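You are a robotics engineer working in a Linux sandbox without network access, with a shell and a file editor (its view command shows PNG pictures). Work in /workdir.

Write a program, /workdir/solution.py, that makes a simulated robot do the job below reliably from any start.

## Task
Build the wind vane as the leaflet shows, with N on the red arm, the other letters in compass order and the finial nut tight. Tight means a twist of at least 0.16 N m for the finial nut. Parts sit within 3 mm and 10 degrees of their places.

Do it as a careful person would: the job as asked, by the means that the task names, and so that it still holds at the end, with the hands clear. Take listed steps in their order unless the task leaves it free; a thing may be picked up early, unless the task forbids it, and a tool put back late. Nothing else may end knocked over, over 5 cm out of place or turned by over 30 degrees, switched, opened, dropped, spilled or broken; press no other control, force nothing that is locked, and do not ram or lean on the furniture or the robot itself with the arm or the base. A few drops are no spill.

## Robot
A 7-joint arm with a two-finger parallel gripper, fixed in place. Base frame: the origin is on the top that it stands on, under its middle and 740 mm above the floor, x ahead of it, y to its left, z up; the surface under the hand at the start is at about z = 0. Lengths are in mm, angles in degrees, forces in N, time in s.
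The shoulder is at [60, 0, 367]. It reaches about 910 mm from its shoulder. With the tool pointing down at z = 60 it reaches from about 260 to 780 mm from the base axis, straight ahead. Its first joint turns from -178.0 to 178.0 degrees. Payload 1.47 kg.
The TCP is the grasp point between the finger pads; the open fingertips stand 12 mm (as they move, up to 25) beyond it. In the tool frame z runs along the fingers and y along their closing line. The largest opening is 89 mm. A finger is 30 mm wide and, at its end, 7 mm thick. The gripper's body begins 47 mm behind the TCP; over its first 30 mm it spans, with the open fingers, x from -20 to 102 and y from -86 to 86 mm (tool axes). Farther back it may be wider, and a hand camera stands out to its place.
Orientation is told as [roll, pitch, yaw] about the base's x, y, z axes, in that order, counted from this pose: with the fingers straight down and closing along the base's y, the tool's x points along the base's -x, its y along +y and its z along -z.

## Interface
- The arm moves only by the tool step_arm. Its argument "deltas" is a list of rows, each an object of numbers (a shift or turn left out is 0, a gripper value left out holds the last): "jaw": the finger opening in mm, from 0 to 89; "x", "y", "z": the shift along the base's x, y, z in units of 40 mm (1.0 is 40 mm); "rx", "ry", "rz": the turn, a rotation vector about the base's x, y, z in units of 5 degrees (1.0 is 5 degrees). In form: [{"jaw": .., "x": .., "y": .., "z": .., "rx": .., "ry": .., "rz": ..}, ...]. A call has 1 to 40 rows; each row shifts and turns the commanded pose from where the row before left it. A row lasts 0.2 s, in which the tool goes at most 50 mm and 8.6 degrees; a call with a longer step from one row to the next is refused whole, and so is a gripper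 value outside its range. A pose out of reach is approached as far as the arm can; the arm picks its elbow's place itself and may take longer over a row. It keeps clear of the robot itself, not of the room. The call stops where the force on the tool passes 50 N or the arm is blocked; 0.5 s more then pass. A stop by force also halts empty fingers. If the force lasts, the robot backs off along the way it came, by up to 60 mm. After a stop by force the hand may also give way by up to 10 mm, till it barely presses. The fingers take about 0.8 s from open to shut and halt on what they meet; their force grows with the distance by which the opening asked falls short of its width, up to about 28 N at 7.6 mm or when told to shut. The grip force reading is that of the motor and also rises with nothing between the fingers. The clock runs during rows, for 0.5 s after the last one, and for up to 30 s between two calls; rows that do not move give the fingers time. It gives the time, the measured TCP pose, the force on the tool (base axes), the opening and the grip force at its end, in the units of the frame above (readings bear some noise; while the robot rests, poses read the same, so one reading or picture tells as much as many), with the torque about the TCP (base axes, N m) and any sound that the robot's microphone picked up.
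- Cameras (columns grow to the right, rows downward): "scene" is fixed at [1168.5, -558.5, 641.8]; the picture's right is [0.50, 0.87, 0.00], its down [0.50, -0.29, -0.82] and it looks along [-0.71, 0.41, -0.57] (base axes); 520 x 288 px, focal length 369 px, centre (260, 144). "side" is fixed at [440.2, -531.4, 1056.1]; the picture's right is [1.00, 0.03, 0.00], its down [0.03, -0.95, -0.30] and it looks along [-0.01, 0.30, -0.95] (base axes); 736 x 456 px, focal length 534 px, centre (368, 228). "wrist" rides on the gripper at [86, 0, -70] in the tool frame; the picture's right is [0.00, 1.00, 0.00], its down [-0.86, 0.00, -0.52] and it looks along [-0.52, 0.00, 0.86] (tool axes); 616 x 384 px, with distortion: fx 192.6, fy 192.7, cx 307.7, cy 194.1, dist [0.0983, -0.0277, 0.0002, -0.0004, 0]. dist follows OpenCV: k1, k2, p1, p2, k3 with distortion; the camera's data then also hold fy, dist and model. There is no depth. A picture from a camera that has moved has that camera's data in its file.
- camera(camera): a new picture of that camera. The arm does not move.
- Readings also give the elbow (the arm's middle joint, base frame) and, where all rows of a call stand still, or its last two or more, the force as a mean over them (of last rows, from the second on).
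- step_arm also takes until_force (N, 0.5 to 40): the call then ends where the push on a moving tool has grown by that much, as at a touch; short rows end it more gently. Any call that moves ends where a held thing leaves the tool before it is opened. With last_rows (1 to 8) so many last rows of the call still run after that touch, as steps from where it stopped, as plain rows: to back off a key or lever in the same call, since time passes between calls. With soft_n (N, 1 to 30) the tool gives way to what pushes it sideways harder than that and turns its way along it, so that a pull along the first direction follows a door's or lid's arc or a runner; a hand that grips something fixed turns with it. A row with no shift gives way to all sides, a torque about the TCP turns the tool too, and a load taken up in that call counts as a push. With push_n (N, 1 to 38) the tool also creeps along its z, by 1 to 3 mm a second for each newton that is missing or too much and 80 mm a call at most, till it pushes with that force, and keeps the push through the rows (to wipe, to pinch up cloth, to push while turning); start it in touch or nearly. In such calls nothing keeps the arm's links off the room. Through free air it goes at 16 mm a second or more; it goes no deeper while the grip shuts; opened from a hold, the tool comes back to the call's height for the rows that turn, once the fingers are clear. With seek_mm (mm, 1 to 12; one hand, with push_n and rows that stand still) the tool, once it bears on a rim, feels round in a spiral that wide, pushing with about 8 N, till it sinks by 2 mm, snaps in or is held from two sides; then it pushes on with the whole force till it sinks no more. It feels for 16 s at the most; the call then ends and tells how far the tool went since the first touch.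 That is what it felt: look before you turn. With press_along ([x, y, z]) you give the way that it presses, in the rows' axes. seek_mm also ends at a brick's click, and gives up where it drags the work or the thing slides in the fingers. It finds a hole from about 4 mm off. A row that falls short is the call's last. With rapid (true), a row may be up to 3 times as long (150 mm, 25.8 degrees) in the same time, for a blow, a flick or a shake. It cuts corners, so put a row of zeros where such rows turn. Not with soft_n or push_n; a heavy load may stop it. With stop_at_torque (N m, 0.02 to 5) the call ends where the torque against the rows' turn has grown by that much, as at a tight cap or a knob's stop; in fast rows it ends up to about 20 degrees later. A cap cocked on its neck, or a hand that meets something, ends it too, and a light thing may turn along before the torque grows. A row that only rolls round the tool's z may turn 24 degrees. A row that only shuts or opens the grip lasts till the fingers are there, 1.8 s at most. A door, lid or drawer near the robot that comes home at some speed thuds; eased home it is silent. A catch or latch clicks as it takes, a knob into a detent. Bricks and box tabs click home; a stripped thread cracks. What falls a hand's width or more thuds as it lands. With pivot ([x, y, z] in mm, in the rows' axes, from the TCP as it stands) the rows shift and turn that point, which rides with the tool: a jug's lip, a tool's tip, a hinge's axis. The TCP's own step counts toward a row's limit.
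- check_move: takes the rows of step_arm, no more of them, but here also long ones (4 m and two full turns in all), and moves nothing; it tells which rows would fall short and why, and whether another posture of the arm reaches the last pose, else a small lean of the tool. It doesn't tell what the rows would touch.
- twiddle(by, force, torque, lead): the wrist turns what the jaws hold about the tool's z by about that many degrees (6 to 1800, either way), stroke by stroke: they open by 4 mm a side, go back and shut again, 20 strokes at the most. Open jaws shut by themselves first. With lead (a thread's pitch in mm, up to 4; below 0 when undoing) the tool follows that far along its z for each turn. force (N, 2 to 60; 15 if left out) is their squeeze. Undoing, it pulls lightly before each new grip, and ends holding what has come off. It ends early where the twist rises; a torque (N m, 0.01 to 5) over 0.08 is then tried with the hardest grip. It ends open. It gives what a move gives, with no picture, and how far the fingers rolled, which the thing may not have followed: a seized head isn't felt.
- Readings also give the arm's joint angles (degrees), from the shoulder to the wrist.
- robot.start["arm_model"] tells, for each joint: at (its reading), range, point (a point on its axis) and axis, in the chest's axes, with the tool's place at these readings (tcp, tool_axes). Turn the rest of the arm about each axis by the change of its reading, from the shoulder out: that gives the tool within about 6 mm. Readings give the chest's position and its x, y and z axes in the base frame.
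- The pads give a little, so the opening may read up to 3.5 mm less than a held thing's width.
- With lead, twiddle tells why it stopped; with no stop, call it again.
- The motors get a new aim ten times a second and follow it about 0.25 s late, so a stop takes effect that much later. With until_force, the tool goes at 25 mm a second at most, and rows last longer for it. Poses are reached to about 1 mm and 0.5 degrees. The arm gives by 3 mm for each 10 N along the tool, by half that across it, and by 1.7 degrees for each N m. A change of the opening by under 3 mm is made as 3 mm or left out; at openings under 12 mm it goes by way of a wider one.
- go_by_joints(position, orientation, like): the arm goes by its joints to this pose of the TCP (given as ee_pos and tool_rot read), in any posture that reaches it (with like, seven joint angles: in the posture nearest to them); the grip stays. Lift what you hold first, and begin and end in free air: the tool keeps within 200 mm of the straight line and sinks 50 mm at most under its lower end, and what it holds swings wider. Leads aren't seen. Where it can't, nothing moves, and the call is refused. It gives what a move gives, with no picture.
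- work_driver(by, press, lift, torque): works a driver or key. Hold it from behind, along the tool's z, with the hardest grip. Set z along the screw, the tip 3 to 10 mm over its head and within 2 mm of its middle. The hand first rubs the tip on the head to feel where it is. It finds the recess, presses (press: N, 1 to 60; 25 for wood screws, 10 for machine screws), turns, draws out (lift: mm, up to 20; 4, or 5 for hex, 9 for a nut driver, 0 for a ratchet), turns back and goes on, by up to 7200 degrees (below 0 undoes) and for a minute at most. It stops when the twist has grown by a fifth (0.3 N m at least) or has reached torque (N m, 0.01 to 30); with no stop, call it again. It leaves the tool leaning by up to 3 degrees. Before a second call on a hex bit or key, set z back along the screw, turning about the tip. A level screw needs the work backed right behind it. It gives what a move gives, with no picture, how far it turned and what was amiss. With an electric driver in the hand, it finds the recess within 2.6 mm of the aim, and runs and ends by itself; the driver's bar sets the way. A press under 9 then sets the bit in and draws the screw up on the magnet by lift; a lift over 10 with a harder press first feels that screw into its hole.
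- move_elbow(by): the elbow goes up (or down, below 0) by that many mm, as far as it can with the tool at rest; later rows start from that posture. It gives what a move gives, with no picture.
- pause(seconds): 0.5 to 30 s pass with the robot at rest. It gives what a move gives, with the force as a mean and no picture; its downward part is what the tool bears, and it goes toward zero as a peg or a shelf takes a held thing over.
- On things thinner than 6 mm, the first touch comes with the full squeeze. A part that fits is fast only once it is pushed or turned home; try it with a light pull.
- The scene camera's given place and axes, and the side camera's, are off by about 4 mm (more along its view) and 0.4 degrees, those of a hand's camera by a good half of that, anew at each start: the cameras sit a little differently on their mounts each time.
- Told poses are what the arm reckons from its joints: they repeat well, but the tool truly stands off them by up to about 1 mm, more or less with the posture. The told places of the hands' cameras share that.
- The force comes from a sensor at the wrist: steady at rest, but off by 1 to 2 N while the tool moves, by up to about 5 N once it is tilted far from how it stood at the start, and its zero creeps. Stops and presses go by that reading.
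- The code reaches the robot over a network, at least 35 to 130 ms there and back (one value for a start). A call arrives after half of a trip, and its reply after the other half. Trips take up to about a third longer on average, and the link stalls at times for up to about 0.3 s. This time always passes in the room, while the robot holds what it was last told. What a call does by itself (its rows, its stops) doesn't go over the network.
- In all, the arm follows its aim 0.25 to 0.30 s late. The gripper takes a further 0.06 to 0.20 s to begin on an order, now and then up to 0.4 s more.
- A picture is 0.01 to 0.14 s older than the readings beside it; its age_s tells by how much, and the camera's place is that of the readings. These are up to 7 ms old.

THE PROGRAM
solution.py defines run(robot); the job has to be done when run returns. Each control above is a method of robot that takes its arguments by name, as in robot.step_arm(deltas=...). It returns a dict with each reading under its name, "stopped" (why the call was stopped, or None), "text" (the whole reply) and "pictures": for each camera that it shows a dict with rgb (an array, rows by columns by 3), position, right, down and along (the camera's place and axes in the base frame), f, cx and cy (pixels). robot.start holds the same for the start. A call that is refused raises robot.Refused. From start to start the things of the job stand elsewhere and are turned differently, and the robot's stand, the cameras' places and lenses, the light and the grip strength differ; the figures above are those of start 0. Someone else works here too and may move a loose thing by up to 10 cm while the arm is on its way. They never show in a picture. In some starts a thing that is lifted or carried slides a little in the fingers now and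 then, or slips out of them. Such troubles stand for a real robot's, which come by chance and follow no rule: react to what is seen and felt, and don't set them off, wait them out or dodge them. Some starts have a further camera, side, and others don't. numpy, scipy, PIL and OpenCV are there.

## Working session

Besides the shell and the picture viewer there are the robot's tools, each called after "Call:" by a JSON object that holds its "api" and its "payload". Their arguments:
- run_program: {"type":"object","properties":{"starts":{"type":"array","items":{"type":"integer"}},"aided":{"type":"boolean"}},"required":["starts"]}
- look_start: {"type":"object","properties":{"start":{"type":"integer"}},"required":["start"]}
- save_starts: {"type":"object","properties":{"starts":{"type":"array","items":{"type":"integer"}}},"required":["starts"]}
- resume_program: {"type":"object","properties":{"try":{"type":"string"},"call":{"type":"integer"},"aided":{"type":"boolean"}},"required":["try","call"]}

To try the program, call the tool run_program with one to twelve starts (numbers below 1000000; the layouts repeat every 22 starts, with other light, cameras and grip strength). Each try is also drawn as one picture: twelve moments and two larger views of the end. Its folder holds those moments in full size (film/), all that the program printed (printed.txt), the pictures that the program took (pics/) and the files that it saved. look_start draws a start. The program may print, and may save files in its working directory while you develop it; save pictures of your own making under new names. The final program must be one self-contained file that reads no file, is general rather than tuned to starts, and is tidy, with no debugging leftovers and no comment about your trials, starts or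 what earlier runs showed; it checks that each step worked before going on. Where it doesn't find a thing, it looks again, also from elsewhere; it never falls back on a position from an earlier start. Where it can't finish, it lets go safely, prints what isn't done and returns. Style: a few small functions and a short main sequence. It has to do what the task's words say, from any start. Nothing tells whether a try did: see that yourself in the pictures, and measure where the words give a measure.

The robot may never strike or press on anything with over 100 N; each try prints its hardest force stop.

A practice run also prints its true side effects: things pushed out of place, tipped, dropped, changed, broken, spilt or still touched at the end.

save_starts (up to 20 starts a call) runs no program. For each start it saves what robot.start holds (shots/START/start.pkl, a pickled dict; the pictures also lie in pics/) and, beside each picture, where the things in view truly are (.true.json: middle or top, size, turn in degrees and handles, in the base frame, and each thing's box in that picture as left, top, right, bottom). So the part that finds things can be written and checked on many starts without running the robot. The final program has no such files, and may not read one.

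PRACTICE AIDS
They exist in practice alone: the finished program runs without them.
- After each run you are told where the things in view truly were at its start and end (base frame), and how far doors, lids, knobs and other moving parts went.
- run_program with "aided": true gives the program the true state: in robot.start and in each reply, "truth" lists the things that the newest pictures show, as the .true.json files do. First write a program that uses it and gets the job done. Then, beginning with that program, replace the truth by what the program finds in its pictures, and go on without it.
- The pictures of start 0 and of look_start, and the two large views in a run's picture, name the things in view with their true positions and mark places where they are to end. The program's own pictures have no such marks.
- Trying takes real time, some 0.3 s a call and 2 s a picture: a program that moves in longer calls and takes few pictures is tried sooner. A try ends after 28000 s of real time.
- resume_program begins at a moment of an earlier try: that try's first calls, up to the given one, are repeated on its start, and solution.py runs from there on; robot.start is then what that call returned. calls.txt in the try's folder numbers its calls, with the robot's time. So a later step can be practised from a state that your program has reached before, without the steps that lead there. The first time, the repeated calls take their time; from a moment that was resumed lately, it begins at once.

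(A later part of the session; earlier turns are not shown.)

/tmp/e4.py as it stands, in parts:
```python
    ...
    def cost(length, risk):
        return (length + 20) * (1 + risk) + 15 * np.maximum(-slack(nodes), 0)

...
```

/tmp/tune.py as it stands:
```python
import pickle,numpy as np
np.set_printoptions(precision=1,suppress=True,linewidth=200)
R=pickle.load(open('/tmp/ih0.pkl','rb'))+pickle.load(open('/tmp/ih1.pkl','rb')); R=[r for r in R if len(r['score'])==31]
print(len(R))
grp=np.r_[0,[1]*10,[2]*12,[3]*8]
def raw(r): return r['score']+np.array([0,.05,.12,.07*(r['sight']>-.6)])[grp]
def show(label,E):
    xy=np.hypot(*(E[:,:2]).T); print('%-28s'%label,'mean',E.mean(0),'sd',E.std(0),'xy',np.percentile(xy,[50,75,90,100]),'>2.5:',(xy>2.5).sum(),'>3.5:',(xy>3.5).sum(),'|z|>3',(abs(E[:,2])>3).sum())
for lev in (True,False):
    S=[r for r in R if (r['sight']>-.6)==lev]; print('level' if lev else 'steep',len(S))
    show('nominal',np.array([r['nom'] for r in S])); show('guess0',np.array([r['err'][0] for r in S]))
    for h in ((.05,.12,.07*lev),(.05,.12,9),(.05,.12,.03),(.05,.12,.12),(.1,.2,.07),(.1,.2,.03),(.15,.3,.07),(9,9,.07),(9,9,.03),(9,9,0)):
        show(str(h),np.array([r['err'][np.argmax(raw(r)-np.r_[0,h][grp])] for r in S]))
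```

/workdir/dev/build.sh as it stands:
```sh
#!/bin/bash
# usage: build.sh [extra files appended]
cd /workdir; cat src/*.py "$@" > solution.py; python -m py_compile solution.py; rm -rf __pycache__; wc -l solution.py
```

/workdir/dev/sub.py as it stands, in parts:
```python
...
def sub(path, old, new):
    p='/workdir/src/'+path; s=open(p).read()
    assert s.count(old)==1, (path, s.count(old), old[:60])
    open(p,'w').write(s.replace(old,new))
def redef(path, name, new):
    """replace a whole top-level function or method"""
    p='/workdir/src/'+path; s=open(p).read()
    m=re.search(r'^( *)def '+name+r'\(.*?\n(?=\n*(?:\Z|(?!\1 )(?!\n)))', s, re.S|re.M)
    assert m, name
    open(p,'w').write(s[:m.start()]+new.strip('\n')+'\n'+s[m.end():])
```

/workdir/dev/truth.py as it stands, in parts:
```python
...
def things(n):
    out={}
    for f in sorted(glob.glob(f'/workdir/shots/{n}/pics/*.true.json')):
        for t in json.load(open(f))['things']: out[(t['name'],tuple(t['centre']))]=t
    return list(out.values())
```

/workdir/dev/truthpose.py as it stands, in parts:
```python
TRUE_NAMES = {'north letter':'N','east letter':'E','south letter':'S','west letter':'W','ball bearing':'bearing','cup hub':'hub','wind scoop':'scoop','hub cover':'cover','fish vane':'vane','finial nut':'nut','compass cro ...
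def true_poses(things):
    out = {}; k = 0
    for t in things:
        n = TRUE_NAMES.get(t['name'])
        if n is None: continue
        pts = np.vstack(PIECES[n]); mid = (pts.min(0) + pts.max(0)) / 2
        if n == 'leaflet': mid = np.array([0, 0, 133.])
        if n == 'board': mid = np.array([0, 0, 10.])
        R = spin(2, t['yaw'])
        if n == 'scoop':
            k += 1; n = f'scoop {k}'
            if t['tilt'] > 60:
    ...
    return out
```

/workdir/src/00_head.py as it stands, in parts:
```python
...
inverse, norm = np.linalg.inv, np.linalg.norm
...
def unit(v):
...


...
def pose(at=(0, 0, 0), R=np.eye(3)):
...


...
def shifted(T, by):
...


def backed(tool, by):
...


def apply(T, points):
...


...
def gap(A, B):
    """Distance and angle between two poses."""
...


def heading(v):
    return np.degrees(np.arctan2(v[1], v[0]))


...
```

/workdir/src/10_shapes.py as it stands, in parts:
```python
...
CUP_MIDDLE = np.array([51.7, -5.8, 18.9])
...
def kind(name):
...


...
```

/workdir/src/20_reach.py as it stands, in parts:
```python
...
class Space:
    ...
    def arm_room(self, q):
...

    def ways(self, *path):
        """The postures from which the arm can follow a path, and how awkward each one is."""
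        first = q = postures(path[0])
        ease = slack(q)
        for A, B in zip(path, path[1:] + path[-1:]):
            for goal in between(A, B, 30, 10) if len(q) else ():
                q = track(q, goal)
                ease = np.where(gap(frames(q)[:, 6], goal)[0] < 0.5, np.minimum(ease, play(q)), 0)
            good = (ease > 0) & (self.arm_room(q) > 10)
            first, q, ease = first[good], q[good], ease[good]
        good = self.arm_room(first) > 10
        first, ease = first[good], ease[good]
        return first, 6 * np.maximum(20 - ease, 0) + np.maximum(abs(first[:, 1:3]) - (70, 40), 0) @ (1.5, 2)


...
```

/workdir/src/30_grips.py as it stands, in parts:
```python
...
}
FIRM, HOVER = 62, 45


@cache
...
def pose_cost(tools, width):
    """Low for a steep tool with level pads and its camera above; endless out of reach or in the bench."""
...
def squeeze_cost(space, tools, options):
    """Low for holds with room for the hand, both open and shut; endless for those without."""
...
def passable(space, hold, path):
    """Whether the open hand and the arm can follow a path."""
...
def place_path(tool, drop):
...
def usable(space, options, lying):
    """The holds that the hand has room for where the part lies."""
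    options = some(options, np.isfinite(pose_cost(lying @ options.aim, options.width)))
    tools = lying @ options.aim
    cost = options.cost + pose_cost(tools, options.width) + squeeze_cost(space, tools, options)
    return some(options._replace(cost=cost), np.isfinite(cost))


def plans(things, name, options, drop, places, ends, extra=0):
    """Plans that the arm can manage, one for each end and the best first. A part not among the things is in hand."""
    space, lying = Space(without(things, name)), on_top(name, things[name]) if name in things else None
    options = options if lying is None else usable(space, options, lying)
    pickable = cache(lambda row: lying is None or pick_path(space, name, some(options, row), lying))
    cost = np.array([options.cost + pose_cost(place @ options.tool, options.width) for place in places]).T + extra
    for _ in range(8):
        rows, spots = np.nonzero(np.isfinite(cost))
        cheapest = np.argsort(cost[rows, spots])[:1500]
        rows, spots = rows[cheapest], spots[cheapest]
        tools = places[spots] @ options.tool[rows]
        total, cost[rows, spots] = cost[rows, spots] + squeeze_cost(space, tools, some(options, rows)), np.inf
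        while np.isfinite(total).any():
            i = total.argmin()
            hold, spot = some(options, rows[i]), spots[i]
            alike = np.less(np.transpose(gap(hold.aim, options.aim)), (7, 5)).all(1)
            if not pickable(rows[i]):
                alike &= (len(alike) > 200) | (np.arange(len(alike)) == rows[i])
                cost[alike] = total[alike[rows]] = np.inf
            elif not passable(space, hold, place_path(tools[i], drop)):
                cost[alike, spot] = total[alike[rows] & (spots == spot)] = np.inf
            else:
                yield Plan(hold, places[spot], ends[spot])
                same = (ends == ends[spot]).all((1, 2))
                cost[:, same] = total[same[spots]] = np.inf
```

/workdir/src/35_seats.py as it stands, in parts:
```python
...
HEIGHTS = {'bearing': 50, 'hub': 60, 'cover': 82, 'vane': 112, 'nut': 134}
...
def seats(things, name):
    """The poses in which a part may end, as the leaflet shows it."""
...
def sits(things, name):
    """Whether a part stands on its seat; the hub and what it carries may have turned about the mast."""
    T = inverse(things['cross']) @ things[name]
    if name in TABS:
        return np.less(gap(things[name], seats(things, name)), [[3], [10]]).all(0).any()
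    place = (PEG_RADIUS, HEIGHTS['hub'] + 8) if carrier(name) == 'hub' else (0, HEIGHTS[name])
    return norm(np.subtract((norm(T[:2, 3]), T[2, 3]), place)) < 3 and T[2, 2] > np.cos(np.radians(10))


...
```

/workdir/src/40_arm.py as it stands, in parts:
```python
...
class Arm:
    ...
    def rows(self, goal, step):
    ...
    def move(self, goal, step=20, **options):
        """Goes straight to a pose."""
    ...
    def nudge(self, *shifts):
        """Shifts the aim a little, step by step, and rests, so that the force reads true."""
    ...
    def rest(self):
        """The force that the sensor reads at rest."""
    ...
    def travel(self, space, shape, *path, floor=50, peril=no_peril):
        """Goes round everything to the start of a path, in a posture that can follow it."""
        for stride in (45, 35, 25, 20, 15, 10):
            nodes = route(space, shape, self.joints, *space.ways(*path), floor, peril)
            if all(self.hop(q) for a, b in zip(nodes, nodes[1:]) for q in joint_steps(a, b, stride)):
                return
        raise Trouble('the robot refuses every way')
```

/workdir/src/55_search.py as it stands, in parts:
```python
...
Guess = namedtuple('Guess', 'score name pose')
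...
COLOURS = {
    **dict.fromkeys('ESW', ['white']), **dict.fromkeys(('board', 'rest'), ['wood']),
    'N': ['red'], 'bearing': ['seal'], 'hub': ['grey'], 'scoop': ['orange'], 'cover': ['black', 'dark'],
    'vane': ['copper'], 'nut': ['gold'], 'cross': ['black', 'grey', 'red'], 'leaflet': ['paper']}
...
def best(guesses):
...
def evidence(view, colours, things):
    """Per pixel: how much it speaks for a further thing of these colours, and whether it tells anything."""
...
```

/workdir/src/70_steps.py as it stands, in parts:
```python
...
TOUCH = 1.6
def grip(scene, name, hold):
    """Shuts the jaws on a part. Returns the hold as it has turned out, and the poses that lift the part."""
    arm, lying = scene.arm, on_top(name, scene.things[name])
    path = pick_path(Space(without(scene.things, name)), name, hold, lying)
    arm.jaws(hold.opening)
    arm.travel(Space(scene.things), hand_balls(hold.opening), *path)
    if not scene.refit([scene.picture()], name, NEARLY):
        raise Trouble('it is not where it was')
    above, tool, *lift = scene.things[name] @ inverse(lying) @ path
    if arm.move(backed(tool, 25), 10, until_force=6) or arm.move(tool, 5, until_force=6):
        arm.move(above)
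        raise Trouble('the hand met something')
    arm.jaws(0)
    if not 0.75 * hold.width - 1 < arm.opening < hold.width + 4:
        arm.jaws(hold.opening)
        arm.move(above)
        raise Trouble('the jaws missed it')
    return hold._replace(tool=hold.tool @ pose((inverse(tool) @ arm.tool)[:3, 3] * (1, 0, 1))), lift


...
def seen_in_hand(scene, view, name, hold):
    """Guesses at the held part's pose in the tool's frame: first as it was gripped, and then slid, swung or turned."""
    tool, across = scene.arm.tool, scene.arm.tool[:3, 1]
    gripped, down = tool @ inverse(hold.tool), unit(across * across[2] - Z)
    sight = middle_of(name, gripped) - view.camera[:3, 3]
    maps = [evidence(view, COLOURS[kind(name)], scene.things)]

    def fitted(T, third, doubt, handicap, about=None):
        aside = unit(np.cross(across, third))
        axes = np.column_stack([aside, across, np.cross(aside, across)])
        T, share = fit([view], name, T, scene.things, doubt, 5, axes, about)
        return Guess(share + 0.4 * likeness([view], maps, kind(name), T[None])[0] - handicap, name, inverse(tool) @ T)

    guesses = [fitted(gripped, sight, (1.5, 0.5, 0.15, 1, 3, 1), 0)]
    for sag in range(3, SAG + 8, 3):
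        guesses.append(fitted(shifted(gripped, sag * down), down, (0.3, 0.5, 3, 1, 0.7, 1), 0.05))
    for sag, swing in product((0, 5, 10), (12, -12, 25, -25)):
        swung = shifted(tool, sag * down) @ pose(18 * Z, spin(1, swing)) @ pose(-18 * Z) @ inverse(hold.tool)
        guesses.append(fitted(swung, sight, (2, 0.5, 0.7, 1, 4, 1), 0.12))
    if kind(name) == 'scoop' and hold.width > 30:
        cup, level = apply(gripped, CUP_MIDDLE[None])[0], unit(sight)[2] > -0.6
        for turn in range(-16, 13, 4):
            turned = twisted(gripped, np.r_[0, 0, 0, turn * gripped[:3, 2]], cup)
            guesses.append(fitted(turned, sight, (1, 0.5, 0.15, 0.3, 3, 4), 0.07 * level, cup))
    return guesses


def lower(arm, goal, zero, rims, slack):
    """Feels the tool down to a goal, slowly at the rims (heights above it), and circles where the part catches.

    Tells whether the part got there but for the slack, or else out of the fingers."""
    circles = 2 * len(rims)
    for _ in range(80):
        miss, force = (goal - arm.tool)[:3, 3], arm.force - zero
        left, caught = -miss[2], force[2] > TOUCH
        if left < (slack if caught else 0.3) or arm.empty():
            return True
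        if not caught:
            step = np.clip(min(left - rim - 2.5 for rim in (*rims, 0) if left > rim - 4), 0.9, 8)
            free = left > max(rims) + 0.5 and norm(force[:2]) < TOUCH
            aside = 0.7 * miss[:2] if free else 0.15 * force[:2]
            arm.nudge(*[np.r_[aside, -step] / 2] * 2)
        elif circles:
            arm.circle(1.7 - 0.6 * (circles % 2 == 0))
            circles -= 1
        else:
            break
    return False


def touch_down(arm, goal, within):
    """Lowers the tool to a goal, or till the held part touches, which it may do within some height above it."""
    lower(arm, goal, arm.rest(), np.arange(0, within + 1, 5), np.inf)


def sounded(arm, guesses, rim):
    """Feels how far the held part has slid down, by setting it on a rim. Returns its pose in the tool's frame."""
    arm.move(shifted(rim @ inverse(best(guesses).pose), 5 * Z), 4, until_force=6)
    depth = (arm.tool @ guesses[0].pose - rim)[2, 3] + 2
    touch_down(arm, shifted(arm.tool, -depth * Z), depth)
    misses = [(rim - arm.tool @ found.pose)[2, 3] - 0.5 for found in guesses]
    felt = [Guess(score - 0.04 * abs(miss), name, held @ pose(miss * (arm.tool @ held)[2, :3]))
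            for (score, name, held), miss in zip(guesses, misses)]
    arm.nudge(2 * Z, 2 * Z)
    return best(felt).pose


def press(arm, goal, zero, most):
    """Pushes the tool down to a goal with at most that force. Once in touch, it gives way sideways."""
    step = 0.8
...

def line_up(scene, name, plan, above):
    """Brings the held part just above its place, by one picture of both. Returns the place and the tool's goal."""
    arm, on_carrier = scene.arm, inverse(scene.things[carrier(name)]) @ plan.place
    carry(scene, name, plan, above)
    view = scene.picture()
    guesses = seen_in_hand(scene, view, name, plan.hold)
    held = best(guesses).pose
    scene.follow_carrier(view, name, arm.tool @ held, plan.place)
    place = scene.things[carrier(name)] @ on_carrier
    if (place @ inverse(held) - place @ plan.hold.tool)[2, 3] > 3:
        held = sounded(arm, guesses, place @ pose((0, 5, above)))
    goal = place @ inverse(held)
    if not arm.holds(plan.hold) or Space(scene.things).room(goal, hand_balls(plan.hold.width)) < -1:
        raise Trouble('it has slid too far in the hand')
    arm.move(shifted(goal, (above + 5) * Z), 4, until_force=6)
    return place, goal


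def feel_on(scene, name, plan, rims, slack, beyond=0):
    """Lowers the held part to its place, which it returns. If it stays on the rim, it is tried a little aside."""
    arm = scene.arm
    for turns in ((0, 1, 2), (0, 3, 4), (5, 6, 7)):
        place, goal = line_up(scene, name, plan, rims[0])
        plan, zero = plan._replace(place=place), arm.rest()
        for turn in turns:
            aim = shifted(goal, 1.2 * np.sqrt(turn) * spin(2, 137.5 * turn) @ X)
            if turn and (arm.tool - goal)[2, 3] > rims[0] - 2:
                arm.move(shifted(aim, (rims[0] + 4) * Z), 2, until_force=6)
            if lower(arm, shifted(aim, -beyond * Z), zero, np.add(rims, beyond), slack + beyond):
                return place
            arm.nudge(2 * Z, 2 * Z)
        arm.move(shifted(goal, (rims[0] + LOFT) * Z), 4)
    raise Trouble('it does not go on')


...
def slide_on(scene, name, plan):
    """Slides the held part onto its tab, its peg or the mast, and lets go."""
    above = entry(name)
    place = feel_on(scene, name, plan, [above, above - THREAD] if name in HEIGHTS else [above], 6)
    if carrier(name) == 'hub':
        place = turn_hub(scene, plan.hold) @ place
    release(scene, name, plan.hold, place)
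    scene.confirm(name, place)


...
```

```bash
cd /workdir; OMP_NUM_THREADS=1 python /tmp/tune.py; cat dev/inhand2.py
```

```text
118
level 32
nominal                      mean [-0.4  1.1 -0.2  1.2] sd [0.7 2.7 0.9 3.5] xy [2.  3.3 5.2 6.9] >2.5: 12 >3.5: 8 |z|>3 0
guess0                       mean [-0.2  1.5 -0.3  1.4] sd [0.7 2.8 0.8 3.5] xy [2.5 3.5 4.6 7.4] >2.5: 16 >3.5: 9 |z|>3 0
(0.05, 0.12, 0.07)           mean [-0.3  2.5 -0.3  0.3] sd [0.7 1.  1.  1.1] xy [2.4 3.3 4.2 4.7] >2.5: 15 >3.5: 7 |z|>3 0
(0.05, 0.12, 9)              mean [-0.2  1.6 -0.3  1.4] sd [0.7 2.8 0.8 3.4] xy [2.5 3.5 4.7 7.4] >2.5: 16 >3.5: 9 |z|>3 0
(0.05, 0.12, 0.03)           mean [-0.3  2.6 -0.3  0.2] sd [0.7 1.  1.  1.3] xy [2.5 3.3 4.2 4.7] >2.5: 16 >3.5: 7 |z|>3 0
(0.05, 0.12, 0.12)           mean [-0.2  2.4 -0.4  0.5] sd [0.7 1.1 0.9 1.4] xy [2.4 3.2 4.  4.7] >2.5: 14 >3.5: 6 |z|>3 0
(0.1, 0.2, 0.07)             mean [-0.3  2.5 -0.3  0.3] sd [0.7 1.  1.  1.2] xy [2.4 3.3 4.2 4.6] >2.5: 15 >3.5: 7 |z|>3 0
(0.1, 0.2, 0.03)             mean [-0.3  2.6 -0.3  0.1] sd [0.7 1.  1.  1.4] xy [2.5 3.3 4.2 4.6] >2.5: 16 >3.5: 7 |z|>3 0
(0.15, 0.3, 0.07)            mean [-0.3  2.5 -0.3  0.3] sd [0.7 1.  1.  1.2] xy [2.4 3.3 4.2 4.6] >2.5: 15 >3.5: 7 |z|>3 0
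(9, 9, 0.07)                 mean [-0.3  2.5 -0.3  0.3] sd [0.7 1.  1.  1.2] xy [2.4 3.3 4.2 4.6] >2.5: 15 >3.5: 7 |z|>3 0
(9, 9, 0.03)                 mean [-0.3  2.6 -0.3  0.1] sd [0.7 1.  1.  1.4] xy [2.5 3.3 4.2 4.6] >2.5: 16 >3.5: 7 |z|>3 0
(9, 9, 0)                    mean [-0.2  3.1 -0.3 -0.6] sd [0.7 1.7 1.1 2.5] xy [ 2.9  3.8  4.8 10.9] >2.5: 22 >3.5: 9 |z|>3 0
steep 86
nominal                      mean [-0.4  1.  -0.8  1.1] sd [0.6 1.8 0.9 1.7] xy [1.5 2.1 2.8 9.1] >2.5: 14 >3.5: 4 |z|>3 0
guess0                       mean [-0.1  1.1 -1.3  1. ] sd [0.7 1.6 0.9 1.3] xy [1.4 2.  2.5 8.8] >2.5: 9 >3.5: 4 |z|>3 1
(0.05, 0.12, 0.0)            mean [-0.2  1.3 -2.   0.9] sd [0.7 1.4 1.4 0.8] xy [1.6 2.1 2.7 7.5] >2.5: 11 >3.5: 5 |z|>3 14
(0.05, 0.12, 9)              mean [-0.3  1.2 -1.9  1.1] sd [0.7 1.5 1.5 0.9] xy [1.6 2.1 2.8 7.5] >2.5: 12 >3.5: 4 |z|>3 16
(0.05, 0.12, 0.03)           mean [-0.3  1.3 -1.9  1. ] sd [0.7 1.3 1.4 0.6] xy [1.5 2.  2.5 7.5] >2.5: 10 >3.5: 4 |z|>3 15
(0.05, 0.12, 0.12)           mean [-0.3  1.2 -1.9  1.1] sd [0.7 1.4 1.4 0.7] xy [1.5 2.1 2.6 7.5] >2.5: 11 >3.5: 4 |z|>3 15
(0.1, 0.2, 0.07)             mean [-0.1  1.1 -1.5  1. ] sd [0.7 1.4 1.3 0.7] xy [1.4 1.9 2.5 7.5] >2.5: 8 >3.5: 3 |z|>3 3
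(0.1, 0.2, 0.03)             mean [-0.1  1.2 -1.5  1. ] sd [0.7 1.3 1.2 0.6] xy [1.4 1.9 2.4 7.5] >2.5: 7 >3.5: 3 |z|>3 3
(0.15, 0.3, 0.07)            mean [-0.1  1.  -1.3  1. ] sd [0.7 1.3 0.9 1.1] xy [1.4 1.9 2.5 5.6] >2.5: 8 >3.5: 2 |z|>3 1
(9, 9, 0.07)                 mean [-0.1  1.  -1.3  1. ] sd [0.7 1.3 0.9 1.1] xy [1.4 1.9 2.5 5.6] >2.5: 8 >3.5: 2 |z|>3 1
(9, 9, 0.03)                 mean [-0.1  1.  -1.3  1. ] sd [0.7 1.2 0.9 1. ] xy [1.4 1.9 2.4 5.6] >2.5: 7 >3.5: 2 |z|>3 1
(9, 9, 0)                    mean [-0.1  1.1 -1.5  0.9] sd [0.7 1.2 0.9 1.1] xy [1.5 2.  2.5 5.6] >2.5: 8 >3.5: 3 |z|>3 4
# caches all guesses (with cup turns in every view) for scoop cases
exec(open('/workdir/dev/replay.py').read())
from types import SimpleNamespace as NS
half=int(sys.argv[1]); runs={}; rows=[]
for k,(run,n,true,tilt) in enumerate(pickle.load(open('/workdir/dev/inhand.pkl','rb'))):
    if int(run.split('start')[1])%2!=half: continue
    if run not in runs: runs={run:Run(run)}
    R=runs[run]; st=R.by[n]; name,hold=st['held'],Hold(*st['hold'])
    if kind(name)!='scoop': continue
    v=R.view(n); sc=NS(arm=NS(tool=st['tool']),things=st['things'])
    def err(T):
        D=inverse(true)@T; return np.r_[apply(D,np.array([[0,0,7.]]))[0]-7*Z,heading(D[:3,0])]
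    G=seen_in_hand(sc,v,name,hold); nom=st['tool']@inverse(hold.tool)
    rows.append(dict(run=run[4:],n=n,w=hold.width,sight=unit(middle_of(name,nom)-v.camera[:3,3])[2],nom=err(nom),score=np.array([g.score for g in G]),err=np.array([err(st['tool']@g.pose) for g in G])))
pickle.dump(rows,open(f'/tmp/ih{half}.pkl','wb'))
```

```bash
cd /workdir; cp -r src /tmp/src_042; cat > /tmp/ed.py <<'EOF'
exec(open('/workdir/dev/sub.py').read())
# 1 grip
sub('70_steps.py', """    if arm.move(backed(tool, 25), 10, until_force=6) or arm.move(tool, 5, until_force=6):
        arm.move(above)
""", """    stopped = arm.move(backed(tool, 25), 10, until_force=6) or arm.move(tool, 3, until_force=6)
    if stopped and gap(arm.tool, tool)[0] > 2.5:
        BLOCKED_GRIPS.append(tool)
        arm.move(above)
""")
sub('30_grips.py', "FIRM, HOVER = 62, 45\n", "FIRM, HOVER = 62, 45\nBLOCKED_GRIPS = []\n")
sub('30_grips.py', """    cost = options.cost + pose_cost(tools, options.width) + squeeze_cost(space, tools, options)
    return some""", """    cost = options.cost + pose_cost(tools, options.width) + squeeze_cost(space, tools, options)
    for blocked in BLOCKED_GRIPS if len(tools) else ():
        cost += 60 * alike(blocked, tools, 10, 15)
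    return some""")
sub('30_grips.py', """            alike = np.less(np.transpose(gap(hold.aim, options.aim)), (7, 5)).all(1)
            if not pickable(rows[i]):
                alike &= (len(alike) > 200) | (np.arange(len(alike)) == rows[i])
                cost[alike] = total[alike[rows]] = np.inf
            elif not passable(space, hold, place_path(tools[i], drop)):
                cost[alike, spot] = total[alike[rows] & (spots == spot)] = np.inf
""", """            kin = alike(hold.aim, options.aim, 7, 5)
            if not pickable(rows[i]):
                kin &= (len(kin) > 200) | (np.arange(len(kin)) == rows[i])
                cost[kin] = total[kin[rows]] = np.inf
            elif not passable(space, hold, place_path(tools[i], drop)):
                cost[kin, spot] = total[kin[rows] & (spots == spot)] = np.inf
""")
sub('00_head.py', """def heading(v):""", """def alike(A, B, shift, turn):
    distance, angle = gap(A, B)
    return (distance < shift) & (angle < turn)


def heading(v):""")
sub('35_seats.py', "np.less(gap(things[name], seats(things, name)), [[3], [10]]).all(0).any()", "alike(things[name], seats(things, name), 3, 10).any()")
# 2 reach margin
sub('20_reach.py', "def ways(self, *path):", "def ways(self, *path, clear=12):")
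sub('20_reach.py', "(self.arm_room(q) > 10)", "(self.arm_room(q) > clear)")
sub('20_reach.py', "good = self.arm_room(first) > 10", "good = self.arm_room(first) > clear")
sub('40_arm.py', "*space.ways(*path), floor", "*space.ways(*path, clear=9), floor")
# 3 feeling
sub('70_steps.py', "if left > rim - 4), 0.9, 8)", "if left > rim - 6), 0.9, 8)")
redef('70_steps.py', 'touch_down', '''
def touch_down(arm, goal, within):
    """Lowers the tool to a goal, slowly within some height above it. Tells whether the held part touched on the way."""
    zero = arm.rest()
    lower(arm, goal, zero, np.arange(0, within + 1, 5), np.inf)
    return (arm.force - zero)[2] > TOUCH
''')
redef('70_steps.py', 'sounded', '''
def sounded(arm, guesses, rim):
    """Feels how far the held part has slid down, by setting it on a rim. Returns its pose in the tool's frame."""
    arm.move(shifted(rim @ inverse(best(guesses).pose), 5 * Z), 4, until_force=6)
    depth = (arm.tool @ guesses[0].pose - rim)[2, 3] + 4
    if touch_down(arm, shifted(arm.tool, -depth * Z), depth):
        misses = [(rim - arm.tool @ found.pose)[2, 3] - 0.5 for found in guesses]
        guesses = [Guess(score - 0.04 * abs(miss), name, held @ pose(miss * (arm.tool @ held)[2, :3]))
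                   for (score, name, held), miss in zip(guesses, misses)]
    else:
        guesses = guesses[:1]
    arm.nudge(3 * Z, 3 * Z)
    return best(guesses).pose
''')
sub('70_steps.py', "def line_up(scene, name, plan, above):", "def line_up(scene, name, plan, above, in_doubt=False):")
sub('70_steps.py', "    if (place @ inverse(held) - place @ plan.hold.tool)[2, 3] > 3:", "    if in_doubt or (place @ inverse(held) - place @ plan.hold.tool)[2, 3] > 3:")
sub('70_steps.py', """    for turns in ((0, 1, 2), (0, 3, 4), (5, 6, 7)):
        place, goal = line_up(scene, name, plan, rims[0])
""", """    for turns, in_doubt, leeway in (((0, 1, 2), False, slack), ((0, 3, 4), True, slack), ((5, 6, 7), False, 2 * slack)):
        place, goal = line_up(scene, name, plan, rims[0], in_doubt)
""")
sub('70_steps.py', "np.add(rims, beyond), slack + beyond):", "np.add(rims, beyond), leeway + beyond):")
sub('70_steps.py', "if name in HEIGHTS else [above], 6)", "if name in HEIGHTS else [above], 3.3)")
# 4 handicaps
sub('70_steps.py', "    maps = [evidence(view, COLOURS[kind(name)], scene.things)]\n\n    def fitted", "    maps, unlikely = [evidence(view, COLOURS[kind(name)], scene.things)], 0.1 if kind(name) == 'scoop' else 0.05\n\n    def fitted")
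sub('70_steps.py', "(0.3, 0.5, 3, 1, 0.7, 1), 0.05))", "(0.3, 0.5, 3, 1, 0.7, 1), unlikely))")
sub('70_steps.py', "(2, 0.5, 0.7, 1, 4, 1), 0.12))", "(2, 0.5, 0.7, 1, 4, 1), 2.4 * unlikely))")
sub('70_steps.py', "        cup, level = apply(gripped, CUP_MIDDLE[None])[0], unit(sight)[2] > -0.6\n", "        cup = apply(gripped, CUP_MIDDLE[None])[0]\n")
sub('70_steps.py', "0.07 * level, cup))", "0.05, cup))")
EOF
python /tmp/ed.py; grep -n "alike\|def distance" src/*.py; awk 'length>120' src/*.py; dev/build.sh dev/truthpose.py dev/wrap.py; cat dev/smoke.py | head -40; OMP_NUM_THREADS=1 python dev/smoke.py
```

```text
src/00_head.py:81:def alike(A, B, shift, turn):
src/30_grips.py:129:        cost += 60 * alike(blocked, tools, 10, 15)
src/30_grips.py:148:            kin = alike(hold.aim, options.aim, 7, 5)
src/35_seats.py:34:        return alike(things[name], seats(things, name), 3, 10).any()
src/35_seats.py:50:def distance(T, name, U, other):
1998 solution.py
# runs the start of solution.py against a kinematic stand-in that replays pictures; only catches plain errors
import pickle,sys,os; os.chdir('/tmp')
exec(open('/workdir/solution.py').read())
class Bot:
    class Refused(Exception): pass
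    def __init__(s): s.start=pickle.load(open('/workdir/shots/0/start.pkl','rb')); s.r=dict(s.start,stopped=None); s.n=0; s.start['stopped']=None
    def step_arm(s,**k): return s.r
    def go_by_joints(s,position,orientation,like):
        s.n+=1
        if s.n>40: raise SystemExit('smoke ok')
        s.r=dict(s.r,ee_pos=position,tool_rot=orientation,**{'joint angles':like}); return s.r
    def camera(s,camera): return s.start
run(Bot())smoke ok
```

```bash
cd /workdir; python - <<'EOF'
exec(open('/workdir/dev/sub.py').read())
sub('00_head.py', """    distance, angle = gap(A, B)
    return (distance < shift) & (angle < turn)""", """    apart, angle = gap(A, B)
    return (apart < shift) & (angle < turn)""")
EOF
dev/build.sh dev/truthpose.py dev/wrap.py; cat dev/layouts.py; (OMP_NUM_THREADS=1 timeout 560 python dev/layouts.py 0 > /tmp/l0.txt 2>&1 &  OMP_NUM_THREADS=1 timeout 560 python dev/layouts.py 1 > /tmp/l1.txt 2>&1; wait); cut -c1-220 /tmp/l0.txt /tmp/l1.txt
```

```text
1998 solution.py
exec(open('/workdir/dev/offline.py').read())
for i in range(int(sys.argv[1]),22,2):
    th=world(i); out=[]; t=time.time()
    if 'cross' not in th: print(i,'no cross'); continue
    for name in ORDER:
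        if name not in th: out.append(name+':absent'); continue
        p=direct_plan(th,name)
        if p is None:
            t1=time.time(); p=staging_plan(th,name)
            out.append(f'{name}:'+(f'STAGE(w{p.hold.width:.0f} c{p.hold.cost:.0f} lean{lean(th[name]@p.hold.aim):.0f} skew{gap(p.hold.aim,p.hold.tool)[1]:.0f} up{p.place[2,:3].round(1)}' if p else 'NONE(')+f' r{norm(th[name][:2,3]):.0f} {time.time()-t1:.0f}s)')
        elif p.hold.cost>75: out.append(f'{name}:(w{p.hold.width:.0f} c{p.hold.cost:.0f} lean{lean(th[name]@p.hold.aim):.0f}/{lean(p.place@p.hold.aim):.0f})')
        s=seats(th,name); th[name]=s[np.argmin(gap(s,p.place)[0])] if p else s[0]
    print(i,f'{time.time()-t:.0f}s',*out,flush=True)
0 22s scoop 3:STAGE(w14 c6 lean4 skew0 up[ 0. -1.  0.] r732 1s) nut:STAGE(w28 c19 lean20 skew0 up[0. 0. 1.] r813 2s)
2 11s S:STAGE(w30 c51 lean40 skew0 up[0. 0. 1.] r895 2s) scoop 3:STAGE(w14 c6 lean4 skew0 up[ 0. -1.  0.] r459 1s)
4 12s scoop 1:STAGE(w14 c6 lean4 skew0 up[ 0. -1.  0.] r326 2s) scoop 3:(w36 c88 lean70/20)
6 11s E:STAGE(w5 c17 lean30 skew0 up[0. 0. 1.] r193 2s) scoop 3:(w36 c97 lean60/30)
8 9s scoop 2:STAGE(w36 c25 lean30 skew0 up[ 0. -1.  0.] r810 2s) scoop 3:STAGE(w14 c17 lean14 skew0 up[ 0. -1.  0.] r788 1s)
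10 9s scoop 3:STAGE(w14 c6 lean4 skew0 up[ 0. -1.  0.] r737 1s) nut:STAGE(w28 c19 lean20 skew0 up[0. 0. 1.] r825 1s)
12 6s scoop 3:(w36 c91 lean70/20)
14 7s N:STAGE(w5 c85 lean50 skew18 up[0. 0. 1.] r893 1s) scoop 3:(w36 c86 lean60/30)
16 8s scoop 2:STAGE(w36 c179 lean60 skew0 up[ 0.9 -0.4  0. ] r833 1s) scoop 3:STAGE(w14 c16 lean14 skew0 up[ 0. -1.  0.] r783 1s)
18 12s scoop 1:STAGE(w14 c6 lean4 skew0 up[ 0. -1.  0.] r685 2s) scoop 2:STAGE(w14 c6 lean4 skew0 up[ 0. -1.  0.] r773 1s) scoop 3:STAGE(w36 c25 lean4 skew0 up[ 0. -1.  0.] r665 2s)
20 9s scoop 1:STAGE(w14 c13 lean4 skew0 up[ 0. -1.  0.] r296 2s)
1 28s scoop 2:STAGE(w14 c7 lean6 skew0 up[ 0. -1.  0.] r313 6s) scoop 3:STAGE(w14 c6 lean4 skew0 up[ 0. -1.  0.] r363 2s)
3 16s scoop 2:STAGE(w14 c6 lean4 skew0 up[ 0. -1.  0.] r309 2s) scoop 3:STAGE(w14 c6 lean4 skew0 up[ 0. -1.  0.] r637 2s) nut:STAGE(w28 c13 lean10 skew0 up[0. 0. 1.] r238 3s)
5 11s scoop 3:STAGE(w14 c6 lean4 skew0 up[ 0. -1.  0.] r712 1s)
7 9s scoop 3:(w36 c85 lean50/40)
9 15s scoop 2:STAGE(w14 c16 lean4 skew0 up[ 0. -1.  0.] r378 5s) scoop 3:STAGE(w14 c6 lean4 skew0 up[ 0. -1.  0.] r365 3s)
11 10s scoop 1:STAGE(w14 c49 lean60 skew0 up[-0.9 -0.4  0. ] r701 0s) scoop 2:STAGE(w36 c72 lean10 skew0 up[ 0. -1.  0.] r301 2s)
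13 10s scoop 2:(w36 c114 lean19/72) scoop 3:STAGE(w36 c16 lean20 skew0 up[ 0. -1.  0.] r263 1s) nut:STAGE(w28 c30 lean40 skew0 up[0. 0. 1.] r180 1s)
15 10s scoop 3:STAGE(w14 c6 lean4 skew0 up[ 0. -1.  0.] r312 3s)
17 12s scoop 3:STAGE(w14 c6 lean4 skew0 up[ 0. -1.  0.] r738 1s)
19 no cross
21 12s scoop 3:STAGE(w36 c20 lean20 skew0 up[ 0. -1.  0.] r793 1s) nut:STAGE(w28 c24 lean30 skew0 up[0. 0. 1.] r845 1s)
```

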